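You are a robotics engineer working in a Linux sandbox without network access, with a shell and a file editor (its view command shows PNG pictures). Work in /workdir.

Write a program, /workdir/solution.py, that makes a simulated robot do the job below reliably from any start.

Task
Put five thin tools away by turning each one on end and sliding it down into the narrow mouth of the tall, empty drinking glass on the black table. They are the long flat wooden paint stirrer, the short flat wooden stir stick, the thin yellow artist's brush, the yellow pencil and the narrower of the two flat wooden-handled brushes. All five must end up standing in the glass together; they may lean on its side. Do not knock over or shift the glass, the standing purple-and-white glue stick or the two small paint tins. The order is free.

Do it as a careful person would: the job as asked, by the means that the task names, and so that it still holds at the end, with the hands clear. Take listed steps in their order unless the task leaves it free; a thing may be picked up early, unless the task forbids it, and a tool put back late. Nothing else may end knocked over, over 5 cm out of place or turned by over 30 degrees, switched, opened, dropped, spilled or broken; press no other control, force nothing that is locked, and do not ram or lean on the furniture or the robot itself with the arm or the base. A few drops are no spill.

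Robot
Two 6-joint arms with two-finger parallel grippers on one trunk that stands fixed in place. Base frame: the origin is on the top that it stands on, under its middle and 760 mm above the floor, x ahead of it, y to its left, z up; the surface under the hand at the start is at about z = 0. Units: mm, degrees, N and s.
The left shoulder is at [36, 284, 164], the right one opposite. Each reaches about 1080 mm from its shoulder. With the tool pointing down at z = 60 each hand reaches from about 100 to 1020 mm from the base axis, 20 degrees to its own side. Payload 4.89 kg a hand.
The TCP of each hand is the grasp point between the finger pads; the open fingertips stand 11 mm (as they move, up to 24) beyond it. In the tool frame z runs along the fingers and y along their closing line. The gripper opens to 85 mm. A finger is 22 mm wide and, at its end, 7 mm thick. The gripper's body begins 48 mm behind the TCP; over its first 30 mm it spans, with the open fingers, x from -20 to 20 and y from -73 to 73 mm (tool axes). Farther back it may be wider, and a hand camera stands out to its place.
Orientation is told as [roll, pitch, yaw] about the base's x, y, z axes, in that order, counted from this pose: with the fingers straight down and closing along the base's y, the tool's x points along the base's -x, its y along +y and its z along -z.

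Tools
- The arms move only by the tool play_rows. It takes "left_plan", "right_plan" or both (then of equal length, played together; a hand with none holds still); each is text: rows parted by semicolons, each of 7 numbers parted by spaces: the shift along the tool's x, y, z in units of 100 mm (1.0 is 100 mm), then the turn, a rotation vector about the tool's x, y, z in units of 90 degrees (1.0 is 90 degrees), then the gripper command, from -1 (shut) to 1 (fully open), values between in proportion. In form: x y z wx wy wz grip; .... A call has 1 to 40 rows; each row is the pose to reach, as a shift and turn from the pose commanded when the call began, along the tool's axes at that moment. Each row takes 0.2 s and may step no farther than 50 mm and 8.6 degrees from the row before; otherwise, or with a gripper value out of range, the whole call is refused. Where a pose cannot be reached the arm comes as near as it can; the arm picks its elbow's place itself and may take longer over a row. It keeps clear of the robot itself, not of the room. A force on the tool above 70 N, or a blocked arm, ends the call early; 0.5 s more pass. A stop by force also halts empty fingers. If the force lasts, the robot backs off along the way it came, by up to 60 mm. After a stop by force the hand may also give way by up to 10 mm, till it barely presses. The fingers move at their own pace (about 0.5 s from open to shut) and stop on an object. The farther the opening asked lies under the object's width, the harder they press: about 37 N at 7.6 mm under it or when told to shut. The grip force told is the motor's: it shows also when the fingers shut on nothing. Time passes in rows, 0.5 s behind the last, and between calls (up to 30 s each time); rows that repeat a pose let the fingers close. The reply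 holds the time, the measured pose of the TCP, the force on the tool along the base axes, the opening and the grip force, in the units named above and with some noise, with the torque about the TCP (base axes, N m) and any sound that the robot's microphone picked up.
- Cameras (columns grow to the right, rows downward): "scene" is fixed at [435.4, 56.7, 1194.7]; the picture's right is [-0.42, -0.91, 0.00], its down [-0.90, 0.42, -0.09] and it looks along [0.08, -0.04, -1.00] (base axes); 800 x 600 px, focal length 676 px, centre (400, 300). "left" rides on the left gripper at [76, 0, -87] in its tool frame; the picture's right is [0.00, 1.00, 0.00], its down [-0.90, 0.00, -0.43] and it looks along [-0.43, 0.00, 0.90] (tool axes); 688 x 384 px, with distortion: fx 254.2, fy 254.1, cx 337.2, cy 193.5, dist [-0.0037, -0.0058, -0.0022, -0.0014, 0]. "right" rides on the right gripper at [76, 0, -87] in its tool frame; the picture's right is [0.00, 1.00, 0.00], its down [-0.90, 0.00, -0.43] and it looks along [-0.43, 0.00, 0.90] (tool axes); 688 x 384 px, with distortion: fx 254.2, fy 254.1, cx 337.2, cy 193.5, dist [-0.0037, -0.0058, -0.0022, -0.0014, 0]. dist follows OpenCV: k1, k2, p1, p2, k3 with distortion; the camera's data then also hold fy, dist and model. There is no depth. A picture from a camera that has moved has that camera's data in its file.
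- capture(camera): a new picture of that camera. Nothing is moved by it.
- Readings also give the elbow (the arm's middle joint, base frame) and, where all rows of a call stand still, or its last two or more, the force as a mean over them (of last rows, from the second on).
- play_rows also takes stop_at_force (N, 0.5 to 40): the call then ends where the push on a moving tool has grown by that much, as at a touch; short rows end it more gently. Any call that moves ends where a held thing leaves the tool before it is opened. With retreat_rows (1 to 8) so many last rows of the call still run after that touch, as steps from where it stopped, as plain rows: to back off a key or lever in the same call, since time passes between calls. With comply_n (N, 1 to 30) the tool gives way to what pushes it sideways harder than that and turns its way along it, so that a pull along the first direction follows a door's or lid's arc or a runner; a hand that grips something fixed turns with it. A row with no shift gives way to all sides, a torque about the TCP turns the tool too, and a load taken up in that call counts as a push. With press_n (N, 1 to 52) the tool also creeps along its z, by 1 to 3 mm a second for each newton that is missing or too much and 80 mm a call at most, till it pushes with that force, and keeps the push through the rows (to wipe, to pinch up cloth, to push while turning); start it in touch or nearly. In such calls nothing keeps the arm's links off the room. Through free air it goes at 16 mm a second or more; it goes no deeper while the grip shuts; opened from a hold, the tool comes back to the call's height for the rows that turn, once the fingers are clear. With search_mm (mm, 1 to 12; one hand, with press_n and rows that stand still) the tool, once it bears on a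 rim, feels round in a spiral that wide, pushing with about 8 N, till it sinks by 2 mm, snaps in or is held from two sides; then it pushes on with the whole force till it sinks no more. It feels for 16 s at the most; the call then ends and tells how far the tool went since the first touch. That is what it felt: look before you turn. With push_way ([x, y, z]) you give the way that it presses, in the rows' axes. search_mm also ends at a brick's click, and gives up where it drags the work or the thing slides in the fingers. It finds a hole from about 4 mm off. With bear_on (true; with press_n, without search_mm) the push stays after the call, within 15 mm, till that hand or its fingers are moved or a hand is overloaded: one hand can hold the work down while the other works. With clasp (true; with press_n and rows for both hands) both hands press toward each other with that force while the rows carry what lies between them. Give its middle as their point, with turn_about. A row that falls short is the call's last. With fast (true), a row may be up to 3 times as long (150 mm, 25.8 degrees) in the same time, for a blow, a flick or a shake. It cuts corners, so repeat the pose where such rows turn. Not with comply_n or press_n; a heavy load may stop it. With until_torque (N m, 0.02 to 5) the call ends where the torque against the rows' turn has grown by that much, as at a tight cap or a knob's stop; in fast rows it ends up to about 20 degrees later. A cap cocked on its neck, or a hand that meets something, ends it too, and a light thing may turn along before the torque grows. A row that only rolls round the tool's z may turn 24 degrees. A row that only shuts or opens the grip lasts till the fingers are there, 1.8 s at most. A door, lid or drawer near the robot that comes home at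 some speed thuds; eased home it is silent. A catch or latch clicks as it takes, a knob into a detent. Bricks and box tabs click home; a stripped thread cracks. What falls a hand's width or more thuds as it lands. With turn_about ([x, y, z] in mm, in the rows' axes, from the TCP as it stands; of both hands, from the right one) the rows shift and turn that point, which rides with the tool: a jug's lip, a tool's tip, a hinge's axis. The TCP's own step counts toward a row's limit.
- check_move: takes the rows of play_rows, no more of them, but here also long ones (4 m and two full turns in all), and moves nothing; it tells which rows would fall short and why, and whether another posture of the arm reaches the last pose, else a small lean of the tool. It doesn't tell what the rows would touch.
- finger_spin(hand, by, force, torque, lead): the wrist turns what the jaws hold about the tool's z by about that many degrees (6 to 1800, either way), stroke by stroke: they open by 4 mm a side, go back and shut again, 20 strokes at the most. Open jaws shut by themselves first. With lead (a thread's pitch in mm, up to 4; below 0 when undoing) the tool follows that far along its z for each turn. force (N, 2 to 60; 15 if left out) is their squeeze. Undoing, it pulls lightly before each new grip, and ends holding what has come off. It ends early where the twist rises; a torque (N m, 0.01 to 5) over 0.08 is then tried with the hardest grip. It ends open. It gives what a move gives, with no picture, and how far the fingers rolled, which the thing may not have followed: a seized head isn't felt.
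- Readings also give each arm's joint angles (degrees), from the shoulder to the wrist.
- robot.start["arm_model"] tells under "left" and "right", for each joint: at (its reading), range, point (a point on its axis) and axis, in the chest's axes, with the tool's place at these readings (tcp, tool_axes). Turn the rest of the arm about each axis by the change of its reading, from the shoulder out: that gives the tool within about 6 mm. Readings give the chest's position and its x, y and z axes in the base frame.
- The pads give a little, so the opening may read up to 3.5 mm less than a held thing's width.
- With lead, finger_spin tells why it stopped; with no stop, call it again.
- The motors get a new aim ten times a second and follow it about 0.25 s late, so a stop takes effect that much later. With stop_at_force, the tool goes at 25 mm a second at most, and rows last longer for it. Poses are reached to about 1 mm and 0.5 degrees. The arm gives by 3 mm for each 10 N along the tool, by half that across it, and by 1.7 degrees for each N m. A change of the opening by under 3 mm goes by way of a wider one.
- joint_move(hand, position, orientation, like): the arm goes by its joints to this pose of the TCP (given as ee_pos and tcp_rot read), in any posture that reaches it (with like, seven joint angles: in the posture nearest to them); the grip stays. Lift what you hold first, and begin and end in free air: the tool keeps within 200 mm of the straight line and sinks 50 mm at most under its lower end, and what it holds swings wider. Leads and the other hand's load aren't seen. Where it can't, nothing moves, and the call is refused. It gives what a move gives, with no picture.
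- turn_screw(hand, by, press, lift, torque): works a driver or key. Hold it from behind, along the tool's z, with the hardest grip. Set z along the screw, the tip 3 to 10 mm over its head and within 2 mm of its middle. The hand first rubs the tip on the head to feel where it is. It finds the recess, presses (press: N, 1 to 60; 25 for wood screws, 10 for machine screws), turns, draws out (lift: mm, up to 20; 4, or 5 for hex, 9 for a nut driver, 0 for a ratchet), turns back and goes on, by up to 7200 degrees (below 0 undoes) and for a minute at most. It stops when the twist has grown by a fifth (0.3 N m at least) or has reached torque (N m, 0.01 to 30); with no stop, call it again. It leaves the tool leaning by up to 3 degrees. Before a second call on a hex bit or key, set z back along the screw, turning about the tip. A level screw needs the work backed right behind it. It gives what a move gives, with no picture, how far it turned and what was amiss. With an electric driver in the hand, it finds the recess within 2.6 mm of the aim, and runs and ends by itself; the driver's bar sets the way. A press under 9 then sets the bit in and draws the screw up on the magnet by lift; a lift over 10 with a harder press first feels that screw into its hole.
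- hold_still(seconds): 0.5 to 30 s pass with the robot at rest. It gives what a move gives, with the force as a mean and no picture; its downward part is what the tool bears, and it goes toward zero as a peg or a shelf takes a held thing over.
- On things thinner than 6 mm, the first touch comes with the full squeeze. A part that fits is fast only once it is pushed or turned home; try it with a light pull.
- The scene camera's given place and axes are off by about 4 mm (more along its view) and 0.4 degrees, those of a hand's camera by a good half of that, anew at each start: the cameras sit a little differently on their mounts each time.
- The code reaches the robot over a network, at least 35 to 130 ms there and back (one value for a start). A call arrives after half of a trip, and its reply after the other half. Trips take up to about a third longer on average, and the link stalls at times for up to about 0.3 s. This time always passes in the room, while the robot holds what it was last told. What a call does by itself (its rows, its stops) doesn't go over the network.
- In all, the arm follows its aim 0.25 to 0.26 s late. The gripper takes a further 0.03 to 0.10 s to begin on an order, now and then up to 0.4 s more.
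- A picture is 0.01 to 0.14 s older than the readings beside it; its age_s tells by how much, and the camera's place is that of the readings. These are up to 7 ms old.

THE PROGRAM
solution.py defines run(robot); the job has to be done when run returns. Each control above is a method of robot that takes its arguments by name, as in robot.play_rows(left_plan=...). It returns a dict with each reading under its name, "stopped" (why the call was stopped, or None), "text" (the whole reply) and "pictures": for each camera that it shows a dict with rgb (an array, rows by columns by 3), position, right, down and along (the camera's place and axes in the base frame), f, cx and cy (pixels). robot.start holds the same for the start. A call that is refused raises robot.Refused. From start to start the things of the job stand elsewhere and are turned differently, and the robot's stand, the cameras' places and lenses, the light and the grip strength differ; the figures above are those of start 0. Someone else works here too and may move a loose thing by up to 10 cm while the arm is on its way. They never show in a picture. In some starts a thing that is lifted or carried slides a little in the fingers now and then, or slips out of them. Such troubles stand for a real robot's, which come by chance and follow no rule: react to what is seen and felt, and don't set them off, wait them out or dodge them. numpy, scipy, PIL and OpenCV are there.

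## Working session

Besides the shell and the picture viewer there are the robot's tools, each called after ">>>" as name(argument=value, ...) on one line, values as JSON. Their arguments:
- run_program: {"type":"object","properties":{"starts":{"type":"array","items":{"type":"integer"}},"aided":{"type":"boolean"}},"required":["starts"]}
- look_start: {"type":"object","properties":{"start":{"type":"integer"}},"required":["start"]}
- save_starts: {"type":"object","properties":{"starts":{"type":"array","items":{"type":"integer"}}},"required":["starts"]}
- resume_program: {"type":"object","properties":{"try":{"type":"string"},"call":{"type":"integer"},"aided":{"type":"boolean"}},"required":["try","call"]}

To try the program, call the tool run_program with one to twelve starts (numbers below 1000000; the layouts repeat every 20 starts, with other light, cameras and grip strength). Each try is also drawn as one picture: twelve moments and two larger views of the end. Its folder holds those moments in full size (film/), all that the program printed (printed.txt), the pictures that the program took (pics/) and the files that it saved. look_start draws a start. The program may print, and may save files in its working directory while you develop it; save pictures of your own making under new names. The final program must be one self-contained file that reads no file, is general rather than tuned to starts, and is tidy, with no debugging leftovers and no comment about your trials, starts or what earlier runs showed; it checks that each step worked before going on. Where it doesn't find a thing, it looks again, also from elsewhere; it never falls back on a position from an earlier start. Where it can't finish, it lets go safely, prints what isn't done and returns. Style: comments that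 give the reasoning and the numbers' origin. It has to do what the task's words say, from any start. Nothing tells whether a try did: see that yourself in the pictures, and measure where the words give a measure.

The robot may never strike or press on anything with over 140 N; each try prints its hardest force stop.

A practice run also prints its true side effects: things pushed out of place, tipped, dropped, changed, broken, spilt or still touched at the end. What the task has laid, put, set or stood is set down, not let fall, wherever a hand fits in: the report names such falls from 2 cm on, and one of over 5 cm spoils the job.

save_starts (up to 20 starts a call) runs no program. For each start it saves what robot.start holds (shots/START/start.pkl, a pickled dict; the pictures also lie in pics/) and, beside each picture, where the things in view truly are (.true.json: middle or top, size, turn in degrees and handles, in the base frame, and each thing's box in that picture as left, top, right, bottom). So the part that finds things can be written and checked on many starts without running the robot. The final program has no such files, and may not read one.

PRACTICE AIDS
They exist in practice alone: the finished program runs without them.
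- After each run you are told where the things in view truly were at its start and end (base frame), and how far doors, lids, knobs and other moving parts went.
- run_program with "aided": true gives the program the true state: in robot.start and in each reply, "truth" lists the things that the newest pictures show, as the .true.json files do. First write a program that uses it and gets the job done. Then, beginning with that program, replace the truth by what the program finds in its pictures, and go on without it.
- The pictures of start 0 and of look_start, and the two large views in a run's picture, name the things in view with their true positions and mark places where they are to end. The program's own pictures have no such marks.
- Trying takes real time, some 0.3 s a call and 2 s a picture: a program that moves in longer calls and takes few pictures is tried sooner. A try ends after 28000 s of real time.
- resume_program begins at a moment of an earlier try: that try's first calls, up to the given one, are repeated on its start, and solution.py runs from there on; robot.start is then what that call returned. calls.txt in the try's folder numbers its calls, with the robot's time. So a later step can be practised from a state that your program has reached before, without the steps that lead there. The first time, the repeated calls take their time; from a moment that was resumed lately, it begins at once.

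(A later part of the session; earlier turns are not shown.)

```bash
cd /workdir; cat src/c_*.py
```

```text
# ---------------------------------------------------------------- finding things

def maximise(score, spread, rng, rounds=12, tries=160):
    """The cross-entropy method, starting at zero. score(steps, progress) rates many steps at once."""
    best, cover = np.zeros(len(spread)), np.diag(np.square(spread, dtype=float))
    for i in range(rounds):
        steps = rng.multivariate_normal(best, cover, tries, method="eigh")
        steps[0] = best
        elite = steps[np.argsort(-score(steps, i / (rounds - 1)))[:tries // 8]]
        cover = 0.3 * cover + 0.7 * (elite - best).T @ (elite - best) / len(elite)
        best = elite.mean(0)
    return best


# Upright round things: the radius and height of the rim that shows them, and the least score that
# counts as finding one, midway between what they give at worst and what anything else gives.
ROUND = {"stand": (170, 68, 0.25), "cup": (37, 45, 0.34), "tin": (36, 72, 0.25),
         "glue": (12, 97, 0.28), "glass": (30, 150, 0.2)}
# How many of them the table is known to hold.
EXPECTED = {"stand": 1, "tin": 2, "glue": 1}


def rim_peaks(views, kind):
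    """Places where the edges in all views together lie on a level ring of a round thing's size,
    best first, as (score, xy)."""
    radius, height, least = ROUND[kind]
    grid = Grid(2)
    edges, weights = 0, 1
    for view in views:
        grey = cv2.GaussianBlur(grid.warp(view, view.grey, height), (0, 0), 0.6)
        slope = (cv2.Sobel(grey, cv2.CV_32F, 0, 1) + 1j * cv2.Sobel(grey, cv2.CV_32F, 1, 0)) / 8
        weight = grid.weight(view, height)
        # Squared, a slope keeps its line but not its sign; 0.012 a cell is the table's own mottling.
        edges = edges + weight * slope ** 2 / (np.abs(slope) ** 2 + 0.012 ** 2)
        weights = weights + weight
    edges = (edges / weights).astype(np.complex64)
    reach = int(radius / grid.cell) + 4
    x, y = np.mgrid[-reach:reach + 1, -reach:reach + 1] * grid.cell
    ring = np.exp(-0.5 * ((np.hypot(x, y) - radius) / 2) ** 2)
    ring = ring / ring.sum() * np.exp(2j * np.arctan2(y, x))
    score = cv2.filter2D(edges.real, -1, ring.real) + cv2.filter2D(edges.imag, -1, ring.imag)
    peaks = np.argwhere((score == ndimage.maximum_filter(score, 25)) & (score > least))
    return sorted(((float(score[x, y]), grid.xy[x, y]) for x, y in peaks), key=lambda p: -p[0])


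def find_round_things(views):
    """{kind: [xy, ...]}. Two things cannot share a place, so the plainer kinds are taken first:
    a cup's rim also makes a ring of the glass's size higher up."""
    found = {kind: [] for kind in ROUND}
    for kind in ROUND:
        for _, xy in rim_peaks(views, kind):
            if all(np.linalg.norm(xy - other) > ROUND[kind][0] + ROUND[k][0] - 6
                   for k in ROUND for other in found[k]):
                found[kind].append(xy)
    return found


def rim_scores(views, centres):
    """For each view and each centre: how plainly the glass's rim shows there. It is a dark ring
    round the mouth, in which the wall mirrors the lighter room."""
    outward = heading(np.arange(0.0, 360, 4)).T
    middles = np.c_[centres, np.full(len(centres), GLASS_HEIGHT - 0.5)][:, None]
    scores = []
    for view in views:
        wall, ring = [view.sample(view.colours(0.6), view.project(middles + radius * outward)[0])
                      for radius in (GLASS_MOUTH, GLASS_MOUTH + 2)]
        darker = wall[..., 0] - ring[..., 0]
        scores.append(np.mean(wall[..., 4] * darker / (np.abs(darker) + 0.03), axis=-1))
    return np.array(scores)


def fit_glass(views, xy, rng):
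    """The middle of the glass's mouth near a guess, and its score."""
    xy = xy + maximise(lambda steps, _: rim_scores(views, xy + steps).sum(0), [3, 3], rng, 7, 96)
    return xy, float(rim_scores(views, xy[None]).mean())


# Colours as (warmth, its tolerance, redness, its tolerance, least grey), read off close pictures.
WOOD, PALE_WOOD = (0.16, 0.08, 0.035, 0.035, 0.5), (0.08, 0.06, 0.03, 0.03, 0.45)
YELLOW, ORANGE = (0.50, 0.25, 0.055, 0.04, 0.35), (0.50, 0.25, 0.13, 0.05, 0.35)
STEEL, BRASS = (-0.04, 0.07, 0.0, 0.03, 0.2), (0.11, 0.09, 0.04, 0.04, 0.35)
BRISTLE, RUBBER = (0.19, 0.09, 0.045, 0.035, 0.35), (0.10, 0.10, 0.13, 0.07, 0.35)
BLEACHED = (0.045, 0.05, 0.01, 0.025, 0.5)


def colour_match(colours, expected):
    """How well pixels of View.colours() fit a colour, 0 to 1. A burnt-out pixel may be any."""
    warmth, warmth_off, redness, redness_off, grey = np.moveaxis(np.asarray(expected, np.float32), -1, 0)
    off = ((colours[..., 1] - warmth) / warmth_off) ** 2 + ((colours[..., 2] - redness) / redness_off) ** 2
    return np.maximum(ramp(colours[..., 0], grey - 0.15, grey) / (1 + off ** 2 / 2), 0.5 * colours[..., 3])


class Tool:
    """A tool's shape. Stations count in mm from its foot, the end that goes into the glass first.
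    outline: (station, half width); bands: (last station, colour); solid: the stations that may be
    gripped; thickness: None if round. `upended` is the same tool counted from its other end."""

    def __init__(self, name, outline, bands, solid, thickness=None, reversible=False, upended=None):
        self.name, self.solid, self.flat = name, solid, thickness is not None
        self.outline, self.bands = np.array(outline, float), bands
        self.length = length = self.outline[-1, 0]
        self.thickness = thickness or 2 * self.outline[:, 1].max()
        self.may_stand = reversible or upended is None
        self.upended = upended or Tool(
            name, [(length - s, w) for s, w in outline[::-1]],
            [(length - s, colour) for s, (_, colour) in zip([0] + [end for end, _ in bands], bands)][::-1],
            (length - solid[1], length - solid[0]), thickness, reversible, self)
        # Where its edges are looked for: at both sides of 26 stations, and across each band's end.
        stations = np.linspace(3, length - 3, 26)
        ends = [(0, bands[0][1], -1)] + [(end, colour, 1) for end, colour in bands] \
            + [(end, after[1], -1) for (end, _), after in zip(bands, bands[1:])]
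        edges = [(s, side, 0, self.colour(s), 0.75 / 52) for s in stations for side in (-1, 1)] \
            + [(s, side, way, colour, 0.25 / 3 / len(ends)) for s, colour, way in ends for side in (-0.3, 0, 0.3)]
        self.stations, self.sides, self.ways, self.colours, self.weights = map(np.array, zip(*edges))

    def half_width(self, station):
        return np.interp(station, *self.outline.T)

    def colour(self, station):
        return next(colour for end, colour in self.bands if station <= end)

    def balls(self, lie):
        """Its body as rows of x, y, z and radius: along the axis and, if flat, along both edges."""
        stations = np.linspace(2, self.length - 2, int(self.length / 3))
        half = self.half_width(stations)
        radius = np.minimum(half, self.thickness / 2)
        return np.vstack([np.c_[lie.at(stations) + side * (half - radius)[:, None] * lie.across, radius]
                          for side in ((-1, -0.4, 0.4, 1) if self.flat else (0,))])


def lolly_outline(length, half):
    end = [(half * (1 - np.cos(a)), half * np.sin(a)) for a in np.radians([15, 40, 65, 90])]
    return [(0, end[0][1])] + end + [(length - s, w) for s, w in end[::-1]] + [(length, end[0][1])]


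def chip_brush(name, half, wood):
    return Tool(name, [(0, 3), (2, 4.5), (6, 7.7), (15, 9.2), (35, 10.2), (55, 9.7), (75, 8.2), (90, 7.6),
                       (100, 8.2), (110, 0.65 * half), (120, half - 1), (128, half), (194, half)],
                [(128, wood), (160, STEEL), (194, BRISTLE)], (10, 160), thickness=6)


# Sizes as measured in close pictures. Brushes stand on their handles, which spares the bristles.
STICK = Tool("stir stick", lolly_outline(150, 9), [(150, WOOD)], (6, 144), thickness=2, reversible=True)
PADDLE = Tool("paint stirrer", lolly_outline(250, 13), [(250, WOOD)], (10, 240), thickness=4, reversible=True)
PENCIL = Tool("pencil", [(0, 3.7), (24, 3.9), (160, 3.9), (172, 0.8)],
              [(10, RUBBER), (23.5, STEEL), (160, YELLOW), (172, WOOD)], (6, 160), reversible=True)
ARTIST_BRUSH = Tool("artist's brush", [(0, 1.4), (40, 3.0), (85, 4), (120, 4), (134, 3.6), (145, 3.3), (180, 4.4)],
                    [(134, ORANGE), (168, BRASS), (180, BRASS)], (50, 168))
NARROW_BRUSH, WIDE_BRUSH = chip_brush("narrow brush", 15.5, PALE_WOOD), chip_brush("wide brush", 24, BLEACHED)

# The glass: 150 mm tall, its floor 14 mm thick, the inner radius 28.5 mm at the mouth and 24 mm
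# at the floor.
GLASS_HEIGHT, GLASS_FLOOR, GLASS_MOUTH, GLASS_WELL = 150.0, 14.0, 28.5, 24.0


class Lie:
    """How a tool lies (or many guesses at once): its foot, its axis from the foot up, and the way
    its width runs, which is level unless given."""

    def __init__(self, foot, axis, across=None):
        self.foot, self.axis = np.asarray(foot, float), unit(axis)
        across = np.cross(UP + [1e-6, 0, 0], self.axis) if across is None else across
        self.across = unit(across - self.axis * np.sum(across * self.axis, -1, keepdims=True))
        self.normal = np.cross(self.axis, self.across)

    def at(self, stations):
        stations = np.asarray(stations, float)
        if self.foot.ndim == 1:
            return self.foot + stations[..., None] * self.axis
        return self.foot[:, None] + stations[..., None] * self.axis[:, None]

    def pick(self, i):
        return Lie(self.foot[i], self.axis[i], self.across[i])

    def off(self, other, length):
        """How far its ends are from those of another lie, at the most."""
        return np.linalg.norm(self.at([0, length]) - other.at([0, length]), axis=-1).max(-1)

    def upended(self, length):
        return Lie(self.at(length), -self.axis, -self.across)

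    def stepped(self, steps, length):
        """Moved by steps of (along; foot across, foot normal; head across, head normal; roll in
        degrees)."""
        along, foot_a, foot_n, head_a, head_n, roll = np.moveaxis(steps[..., None], -2, 0)
        foot = self.foot + along * self.axis + foot_a * self.across + foot_n * self.normal
        axis = length * self.axis + (head_a - foot_a) * self.across + (head_n - foot_n) * self.normal
        return Lie(foot, axis, np.cos(np.radians(roll)) * self.across + np.sin(np.radians(roll)) * self.normal)

    def out_of(self, pose):
        """From the tool frame of a hand at this pose to the base frame."""
        return Lie(pose[0] + pose[1] @ self.foot, pose[1] @ self.axis, pose[1] @ self.across)

    def into(self, pose):
        return self.out_of((-pose[1].T @ pose[0], pose[1].T))


def edge_scores(view, tool, lies, blur):
    """For many lies: how plainly the tool's edges show, with its colour on their inner side, and
    the share of them that is in sight."""
    points, half = lies.at(tool.stations), tool.half_width(tool.stations)
    sideways = unit(np.cross(lies.axis, lies.foot - view.eye))[:, None]
    if tool.flat:
        # Seen face on, its outline is that of the nearer face; seen edge on, that of the nearer edge.
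        facing, edge_on = [np.sum(sideways * way[:, None], -1, keepdims=True) for way in (lies.across, lies.normal)]
        for way, size, share in ((lies.normal, tool.thickness / 2, facing), (lies.across, half[:, None], edge_on)):
            toward = np.sign(np.sum((view.eye - lies.foot) * way, -1, keepdims=True)) * way
            points = points + toward[:, None] * size * share ** 16
        half = half * np.abs(facing[..., 0]) + tool.thickness / 2 * np.abs(edge_on[..., 0])
    pixels, depth = view.project(points)
    to_side = view.project(points + sideways * half[..., None])[0] - pixels
    lengthways = unit(view.project(points + lies.axis[:, None])[0] - pixels)
    gap, width = 0.4 + blur, np.linalg.norm(to_side, axis=-1, keepdims=True)
    side, way = tool.sides[:, None], tool.ways[:, None]
    edge = pixels + side * to_side
    outward = np.where(way == 0, side * unit(to_side), way * lengthways)
    image = view.colours(blur)
    inner = view.sample(image, edge - outward * np.where(way == 0, np.minimum(gap, width), gap))
    outer = view.sample(image, edge + outward * gap)
    # The colour is judged deeper inside, where the background does not bleed in.
    core = view.sample(image, edge - outward * np.where(way == 0, np.minimum(2.5 * gap, width), 2.5 * gap))
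    contrast = np.linalg.norm((inner - outer)[..., :3] * [0.7, 1, 1], axis=-1)
    seen = inner[..., 4] * outer[..., 4] * (depth > 30)
    plain = colour_match(core, tool.colours) * contrast / (contrast + 0.08)
    return (plain * seen) @ tool.weights, seen @ tool.weights


def lie_scores(views, tool, lies, blur=0.6):
    """The mean score over the views; what no view shows earns little."""
    batches = [lies.pick(slice(first, first + 500)) for first in range(0, len(lies.foot), 500)]
    total, seen = sum(np.hstack([edge_scores(view, tool, batch, blur) for batch in batches]) for view in views)
    return total / np.maximum(seen, 0.6 * len(views))


def lie_score(views, tool, lie):
    return float(lie_scores(views, tool, lie.stepped(np.zeros((1, 6)), tool.length))[0]) if views else 0.0


def fit_lie(views, tool, lie, spread, rng, rounds=12, cost=lambda lies: 0):
    """The lie near this one that fits the views best, and its score."""
    def score(steps, progress):
        lies = lie.stepped(steps, tool.length)
        return lie_scores(views, tool, lies, 2.0 if progress < 0.2 else 1.2 if progress < 0.5 else 0.6) - cost(lies)

    best = lie.stepped(maximise(score, spread, rng, rounds), tool.length)
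    return best, lie_score(views, tool, best)


def distinct(tool, lies, scores, count, apart):
    """The best-scoring lies whose ends differ by `apart` mm at least."""
    scores, chosen = scores.copy(), []
    while len(chosen) < count and len(scores) and scores.max() > 0.05:
        chosen.append(lies.pick(np.argmax(scores)))
        scores[lies.off(chosen[-1], tool.length) < apart] = 0
    return chosen


def find_near(views, tool, lie, rng):
    """A lying tool's lie and its score. Its sides alone would also fit if it had been pushed along
    its own length, so all of that line is tried."""
    pushed = lie.stepped(np.outer(np.arange(-100, 101, 2), [1, 0, 0, 0, 0, 0]), tool.length)
    guesses = [lie] + distinct(tool, pushed, lie_scores(views, tool, pushed, 2.0), 1, 0)
    return max((fit_lie(views, tool, guess, [3, 2, 3, 2, 3, 4 * tool.flat], rng) for guess in guesses),
               key=lambda fit: fit[1])


def find_in_fingers(views, tool, in_hand, pose, rng):
    """A held tool's lie and its score. It may have slid between the pads or swung about them, but
    it stays midway between the fingers."""
    def unlikely(lies):
        """An end may be hidden or pale, so without a cost the fit would drift along the sides."""
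        return 0.01 * np.abs((lies.at([0, tool.length]) - pose[0]) @ pose[1][:, 1]).sum(1) \
            + 0.003 * np.abs(np.sum((lies.foot - pose[0]) * lies.axis, 1) - in_hand.foot @ in_hand.axis)

    def refined(guess):
        return fit_lie(views, tool, guess, [3, 1, 4, 0.7, 1.5, 0], rng, cost=unlikely)

    lie, score = refined(in_hand.out_of(pose))
    if score > 0.45:
        return lie, score
    pads = np.array([0, 0, 15.0])
    station = (pads - in_hand.foot) @ in_hand.axis
    swing, slide, lift = np.array(list(product(np.radians(np.arange(-100, 101, 1.5)), range(-32, 33, 4),
                                               range(-8, 9, 4)))).T[..., None]
    axes = np.cos(swing) * in_hand.axis + np.sin(swing) * in_hand.normal
    feet = in_hand.at(station) + lift * np.cross(axes, in_hand.across) + (slide - station) * axes
    guesses = Lie(pose[0] + feet @ pose[1].T, axes @ pose[1].T, pose[1] @ in_hand.across)
    fits = [refined(guess) for guess in distinct(tool, guesses, lie_scores(views, tool, guesses, 2.0), 5, 10)]
    # It is believed to have moved only if that fits clearly better.
    other, other_score = max(fits, key=lambda fit: fit[1], default=(lie, 0))
    return (other, other_score) if other_score > score + 0.05 else (lie, score)


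def find_in_glass(views, tool, lie, glass, rng):
    """The best lie of a tool with its foot on the glass's floor, and its score. It is looked for
    near the given lie, and then leaning on every side of the rim."""
    def outside(lies):
        at_rim = lies.foot + lies.axis * (GLASS_HEIGHT - lies.foot[:, 2:]) / lies.axis[:, 2:]
        return 0.02 * (np.maximum(np.linalg.norm(lies.foot[:, :2] - glass, axis=1) - GLASS_WELL, 0)
                       + np.maximum(np.linalg.norm(at_rim[:, :2] - glass, axis=1) - GLASS_MOUTH, 0)
                       + np.maximum(np.abs(lies.foot[:, 2] - GLASS_FLOOR) - 2, 0))

    def refined(guess):
        return fit_lie(views, tool, guess, [1, 3, 3, 5, 5, 12 * tool.flat], rng, cost=outside)

    fits = [refined(lie)]
    if fits[0][1] < 0.45:
        count = 12000
        feet = np.r_[glass, GLASS_FLOOR] + heading(rng.uniform(0, 360, count)).T * rng.uniform(0, 22, (count, 1))
        leaning = rng.uniform(0, 360, count)
        at_rim = np.r_[glass, GLASS_HEIGHT] + heading(leaning).T * rng.uniform(12, 27, (count, 1))
        guesses = Lie(feet, at_rim - feet, heading(leaning + rng.normal(90, 30, count)).T)
        fits += [refined(guess) for guess in distinct(tool, guesses, lie_scores(views, tool, guesses, 1.2), 4, 10)]
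    return max(fits, key=lambda fit: fit[1] + 0.04 * (fit is fits[0]))


def best_views(views, tool, lie, count=5):
    """The views that show most of a lie in most pixels."""
    def worth(view):
        pixels = view.project(lie.at(np.linspace(0, tool.length, 9)))[0]
        return np.mean(view.sample(view.seen, pixels)) ** 2 / np.linalg.norm(lie.at(tool.length / 2) - view.eye)

    return [view for view in sorted(views, key=worth, reverse=True)[:count] if worth(view) > 0.3 / 900]


class Votes:
    """Where in the room the views agree on a narrow streak of a tool's colour."""

    LEVELS = np.arange(2, 166, 5)

    def __init__(self, views):
        self.grid = Grid(3)
        streaks = []
        for view in views:
            colours = view.colours(0.6)
            warm = colours[..., 1] * ramp(colours[..., 0], 0.3, 0.45)
            # Warmer than the surroundings, and no wider than 31 px: 30 mm seen from 250 mm.
            narrow = cv2.morphologyEx(warm, cv2.MORPH_TOPHAT, np.ones((31, 31), np.uint8))
            streaks.append(np.dstack([ramp(narrow, 0.03, 0.08) * ramp(warm, 0.4, 0.3),
                                      colour_match(colours, YELLOW) * ramp(narrow, 0.1, 0.25),
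                                      colour_match(colours, ORANGE) * ramp(narrow, 0.1, 0.25)]).astype(np.float32))
        layers = []
        for z in self.LEVELS:
            weights = [self.grid.weight(view, z)[..., None] for view in views]
            layers.append(sum(w * self.grid.warp(view, s, z) for view, s, w in zip(views, streaks, weights))
                          / (sum(weights) + 0.7))
        self.votes = np.stack(layers, axis=2)
        self.low, self.cell = np.r_[self.grid.low, self.LEVELS[0]], np.array([3, 3, 5])

    def guesses(self, tool, rng, count=14):
        """Lies along lines through two well-voted cells, the best of them and all different."""
        colours = [colour for _, colour in tool.bands]
        votes = self.votes[..., 1 if YELLOW in colours else 2 if ORANGE in colours else 0]
        # Of each column of cells only the best height counts.
        tops = votes.max(2)
        cells = np.argwhere(tops > 0.3 * tops.max())
        points = self.low + self.cell * np.c_[cells, votes.argmax(2)[tuple(cells.T)]]
        if len(points) < 2:
            return []
        odds = tops[tuple(cells.T)].astype(float) ** 2
        a, b = points.astype(np.float32)[rng.choice(len(points), (2, 600000), p=odds / odds.sum())]
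        apart = np.linalg.norm(a - b, axis=1) / tool.length
        a, b = [p[(apart > 0.25) & (apart < 0.9)][:100000] for p in (a, b)]
        lies = Lie(a - unit(b - a) * rng.uniform(0, 0.4 * tool.length, (len(a), 1)), b - a)

        def mean_votes(stations):
            return sum(ndimage.map_coordinates(votes, ((lies.foot + s * lies.axis - self.low) / self.cell).T,
                                               order=0, mode="nearest") for s in stations) / len(stations)

        stations = [s for s in np.linspace(4, tool.length - 4, 16)
                    if tool.colour(s) in (WOOD, PALE_WOOD, YELLOW, ORANGE, BRISTLE)]
        blank = [s for s in np.linspace(4, tool.length - 4, 16) if tool.colour(s) == STEEL]
        score = mean_votes(stations) - 0.3 * mean_votes([-10, tool.length + 10] + blank)
        return distinct(tool, lies, score, count, 22)


def search_tool(views, votes, tool, rng):
    """The lies of a tool that the views allow, best first, as (score, lie)."""
    found = []
    for lie in votes.guesses(tool, rng):
        near = best_views(views, tool, lie)
        if len(near) >= 2:
            lie, score = fit_lie(near, tool, lie, [7, 3, 4, 3, 4, 0], rng, rounds=7)
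            found.append((score, lie, near))
    found = [(lie, near) for _, lie, near in sorted(found, key=lambda f: -f[0])[:4]]
    if tool.flat:       # after a fall it may stand on its edge
        height = tool.outline[:, 1].max()
        found += [(Lie(np.r_[lie.foot[:2], height], lie.axis * [1, 1, 0], UP), near) for lie, near in found
                  if lie.at(tool.length / 2)[2] < height + 12]
    found = [fit_lie(near, tool, lie, [3, 1.5, 2, 1.5, 2, 0], rng, rounds=8) + (near,) for lie, near in found]
    return sorted(((score, lie) for lie, score, near in found if not is_wide_brush(near, tool, lie, score, rng)),
                  key=lambda f: -f[0])


def is_wide_brush(views, tool, lie, score, rng):
    """The two flat brushes differ in little but the width of the head."""
    return tool is NARROW_BRUSH and fit_lie(views, WIDE_BRUSH, lie, [2, 1, 1, 2, 1, 10], rng, rounds=9)[1] > score


def wide_brush_beside(views, narrow, rng):
    """The wide brush's lie, or None. It matters only where it leaves the fingers little room, so it
    is looked for at both sides of the narrow one, with gaps of 10 to 30 mm."""
    guesses = [narrow.stepped(np.array([0, side * (20 + gap), 0, side * (40 + gap), 0, 0]), WIDE_BRUSH.length)
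               for side in (-1, 1) for gap in (10, 30)]
    near = best_views(views, NARROW_BRUSH, narrow)
    lie, score = max((fit_lie(near, WIDE_BRUSH, guess, [6, 5, 3, 5, 5, 12], rng, rounds=14) for guess in guesses),
                     key=lambda fit: fit[1] * (ball_gap(WIDE_BRUSH.balls(fit[0]), NARROW_BRUSH.balls(narrow)) > -3))
    LOG('wide', round(score, 2), DESC(WIDE_BRUSH, lie), lie.across)  #D
    return lie if score > 0.25 else None


def rested(tool, lie):
    """Its shaded underside makes a tool seem up to 6 mm too high: that near the table, it lies on
    it, unless it stands on its edge."""
    ends = lie.at([0, tool.length])
    if ends[:, 2].mean() > tool.thickness / 2 + 6 or abs(lie.across[2]) > 0.7:
        return lie
    ends[:, 2] = tool.thickness / 2
    return Lie(ends[0], ends[1] - ends[0])


def clutter_map(views):
    """A grid, and for each cell how far from plain table or cloth it looks (0 to 1): edges and
    colour count, and so does being unseen."""
    grid = Grid(3)
    clutter, weights = 0.3, 0.3
    for view in views:
        colours = view.colours(1.2)
        slope = np.hypot(*[cv2.Sobel(colours[..., 0], cv2.CV_32F, x, 1 - x) for x in (0, 1)]) / 8
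        marked = np.maximum(ramp(slope, 0.008, 0.02), ramp(np.hypot(colours[..., 1], colours[..., 2]), 0.06, 0.12))
        weight = grid.weight(view, 0)
        clutter, weights = clutter + weight * grid.warp(view, marked.astype(np.float32), 0), weights + weight
    return grid, ndimage.gaussian_filter(clutter / weights, 3)
```

```bash
cd /workdir; cat src/d_*.py
```

```text
# ---------------------------------------------------------------- the arms

def angle_about(axis, a, b):
    """The turn about an axis that takes the direction a to b (radians)."""
    return np.arctan2(axis @ np.cross(a, b), a @ b - (a @ axis) * (b @ axis))


def shifted(pose, shift):
    return pose[0] + shift, pose[1]


def blend(a, b, share):
    return a[0] + share * (b[0] - a[0]), a[1] @ turn(share * turn_between(a[1], b[1]))


class Chain:
    """One arm's six joints, from the start's arm model. The shoulder, the elbow and the first
    wrist joint turn about parallel axes, which gives the joints of a pose in closed form."""

    USED = [0, 1, 3, 4, 5, 6]       # the model lists seven joints; the third is fixed

    def __init__(self, start, side):
        model = start["arm_model"][side]
        chest = np.array(start["chest axes"], float)
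        self.home = np.radians(model["at"])[self.USED]
        self.limits = np.radians(model["range"])[self.USED] + np.radians([6, -6])
        self.points = np.array(model["point"])[self.USED] @ chest + start["chest position"]
        self.axes = unit(np.array(model["axis"])[self.USED] @ chest)
        self.home_pose = read_pose(start, side)
        self.hand_length = (self.home_pose[0] - self.points[4]) @ self.home_pose[1][:, 2]

    def forward(self, joints):
        """The hand's pose, and the arm's corners from the elbow to the wrist's middle."""
        axes, shift, points = np.eye(3), np.zeros(3), []
        for point, axis, angle in zip(self.points, self.axes, joints - self.home):
            points.append(axes @ point + shift)
            axes = axes @ turn(axis * angle)
            shift = points[-1] - axes @ point
        pose = axes @ self.home_pose[0] + shift, axes @ self.home_pose[1]
        return pose, np.array(points[2:5] + [pose[0] - self.hand_length * pose[1][:, 2]])

    def inverse(self, pose):
        """The joints for a pose in the start's posture, or None where it is out of reach or the
        wrist comes within 20 degrees of folding flat, where small moves take large turns."""
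        base, shoulder, elbow, wrist = self.points[:4]
        swivel, hinge, _, _, tilt, roll = self.axes
        home, middle = [p - self.hand_length * axes[:, 2] - base for p, axes in (self.home_pose, pose)]
        offset = home @ hinge / np.linalg.norm(middle[:2])
        if abs(offset) > 0.9:
            return None
        aside = np.sign(angle_about(swivel, hinge, home)) * np.arccos(offset)
        swivelled = angle_about(swivel, turn(swivel * aside) @ hinge, middle)
        middle, axes = turn(-swivel * swivelled) @ middle, turn(-swivel * swivelled) @ pose[1]
        x_home, _, z_home = self.home_pose[1].T
        pitched = angle_about(hinge, np.cross(hinge, z_home), np.cross(hinge, axes[:, 2]))
        reach = middle + turn(hinge * pitched) @ (wrist - base - home) + base - shoulder
        upper, fore, reach = [v - hinge * (v @ hinge) for v in (elbow - shoulder, wrist - elbow, reach)]
        bend = (reach @ reach - upper @ upper - fore @ fore) / (2 * np.linalg.norm(upper) * np.linalg.norm(fore))
        if abs(bend) > 0.97 or abs(axes[:, 2] @ hinge) > np.cos(np.radians(20)):
            return None
        bent_home = angle_about(hinge, upper, fore)
        bent = np.sign(bent_home) * np.arccos(bend) - bent_home
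        raised = angle_about(hinge, upper + turn(hinge * bent) @ fore, reach)
        axes = turn(-hinge * pitched) @ axes
        tilted = angle_about(tilt, z_home, axes[:, 2])
        rolled = angle_about(roll, x_home, turn(-tilt * tilted) @ axes[:, 0])
        signs = np.r_[1, np.sign(self.axes[1:4] @ hinge), 1, 1]
        joints = self.home + signs * [swivelled, raised, bent, pitched - raised - bent, tilted, rolled]
        centres = self.limits.mean(1)
        joints = centres + (joints - centres + np.pi) % (2 * np.pi) - np.pi
        return joints if np.all((joints > self.limits[:, 0]) & (joints < self.limits[:, 1])) else None


def read_pose(reply, side):
    return (np.array(reply[side + "_ee_pos"], float),
            Rotation.from_euler("xyz", reply[side + "_tcp_rot"], degrees=True).as_matrix() @ HAND_DOWN)


class Setback(Exception):
    """A step did not work; the tool in question gets another try."""


class NoWay(Setback):
    """A move was not begun, as the arm would not reach or not keep clear."""


class NoRoom(Setback):
    """The fingers cannot get at a tool."""


class Arm:
    """Moves one arm and keeps its latest readings. While it holds a tool, `held` is that tool
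    and its lie in the tool frame."""

    def __init__(self, robot, side):
        self.robot, self.side, self.other = robot, side, None
        self.chain, self.mount = Chain(robot.start, side), Mount()
        self.asked, self.held = 85.0, None
        self.note(robot.start)

    def note(self, reply):
        self.pose = read_pose(reply, self.side)
        self.joints = np.radians(reply[self.side + "_joint angles"])[Chain.USED]
        self.opening = float(reply[self.side + "_opening"])
        self.force = np.array(reply[self.side + "_ft_force"], float)

    @property
    def is_empty(self):
        """Of shut fingers: they read up to 0.3 mm on nothing, and 1.5 on the thinnest tool."""
        return self.opening < 0.8

    def play(self, poses, **options):
        """Goes through poses, a row each. Tells whether it was stopped by a touch or a block."""
        for first in range(0, len(poses), 40):
            place, axes = self.pose
            rows = [np.r_[(p - place) @ axes / 100, turn_between(axes, r) * 2 / np.pi, self.asked / 42.5 - 1]
                    for p, r in poses[first:first + 40]]
            plan = "; ".join(" ".join(f"{value:.5f}" for value in row) for row in rows)
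            reply = self.robot.play_rows(**{self.side + "_plan": plan}, **options)
            self.note(reply)
            self.other.note(reply)
            if any(arm.held and arm.is_empty for arm in (self, self.other)):
                raise Setback("it slipped out of the fingers")
            if reply["stopped"]:
                return True
        return False

    def follow(self, paths):
        """Goes along paths, each a function from 0..1 to a pose, easing into and out of each.
        Rows stay within 42 mm and 7 degrees, a little under what play_rows allows."""
        poses = []
        for path in paths:
            probes = [path(share) for share in np.linspace(0, 1, 21)]
            pace = max(max(np.linalg.norm(a[0] - b[0]) / 42, np.linalg.norm(turn_between(a[1], b[1])) / np.radians(7))
                       for a, b in zip(probes, probes[1:]))
            shares = np.linspace(0, 1, int(1.5 * 20 * pace) + 2)[1:]      # easing peaks at 1.5 times the mean
            poses += [path(s * s * (3 - 2 * s)) for s in shares]
        if self.play(poses + poses[-1:]):
            raise Setback(f"the {self.side} arm was stopped on its way")

    def line(self, *poses):
        """Straight lines through poses."""
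        self.follow([partial(blend, a, b) for a, b in zip((self.pose,) + poses, poses)])

    def swing(self, route, goal):
        """Along a route of plan_route(). Between its two places all joints turn evenly."""
        (up, first), (over, last) = route
        # The model is off by up to 1 mm; blending that out makes the swing end where it should.
        models = [self.chain.forward(joints)[0] for joints in (first, last)]
        misses = [(pose[0] - model[0], model[1].T @ pose[1]) for pose, model in zip((up, over), models)]

        def between(share):
            place, axes = self.chain.forward(first + share * (last - first))[0]
            shift, twist = blend(*misses, share)
            return place + shift, axes @ twist

        self.follow([partial(blend, self.pose, up), between, partial(blend, over, goal)])

    def settle(self, pose):
        """A long move ends up to 3 mm off. Short ones after it bring that down to half a mm; they
        aim a little short, as the joints overshoot when they break loose."""
        for _ in range(4):
            if np.linalg.norm(pose[0] - self.pose[0]) < 0.6 \
                    and np.linalg.norm(turn_between(self.pose[1], pose[1])) < np.radians(0.4):
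                break
            self.line(blend(self.pose, pose, 0.65))

    def feel(self, pose, force, step):
        """Toward a pose in rows of `step` mm, until a touch of `force` N. Tells whether it touched."""
        count = int(np.linalg.norm(pose[0] - self.pose[0]) / step) + 1
        return self.play([blend(self.pose, pose, (i + 1) / count) for i in range(count)], stop_at_force=force)

    def grip(self, opening):
        self.asked = float(np.clip(opening, 0, 85))
        self.play([self.pose] * 3)

    def look(self):
        picture = self.robot.capture(camera=self.side)["pictures"][self.side]
        return View(picture, self.pose, self.opening, self.mount)

    def eye_pose(self, eye, yaw, lift):
        """The hand's pose that puts its camera at `eye`."""
        axes = hand_axes(yaw, lift)
        return np.asarray(eye, float) - axes @ self.mount.place, axes
```

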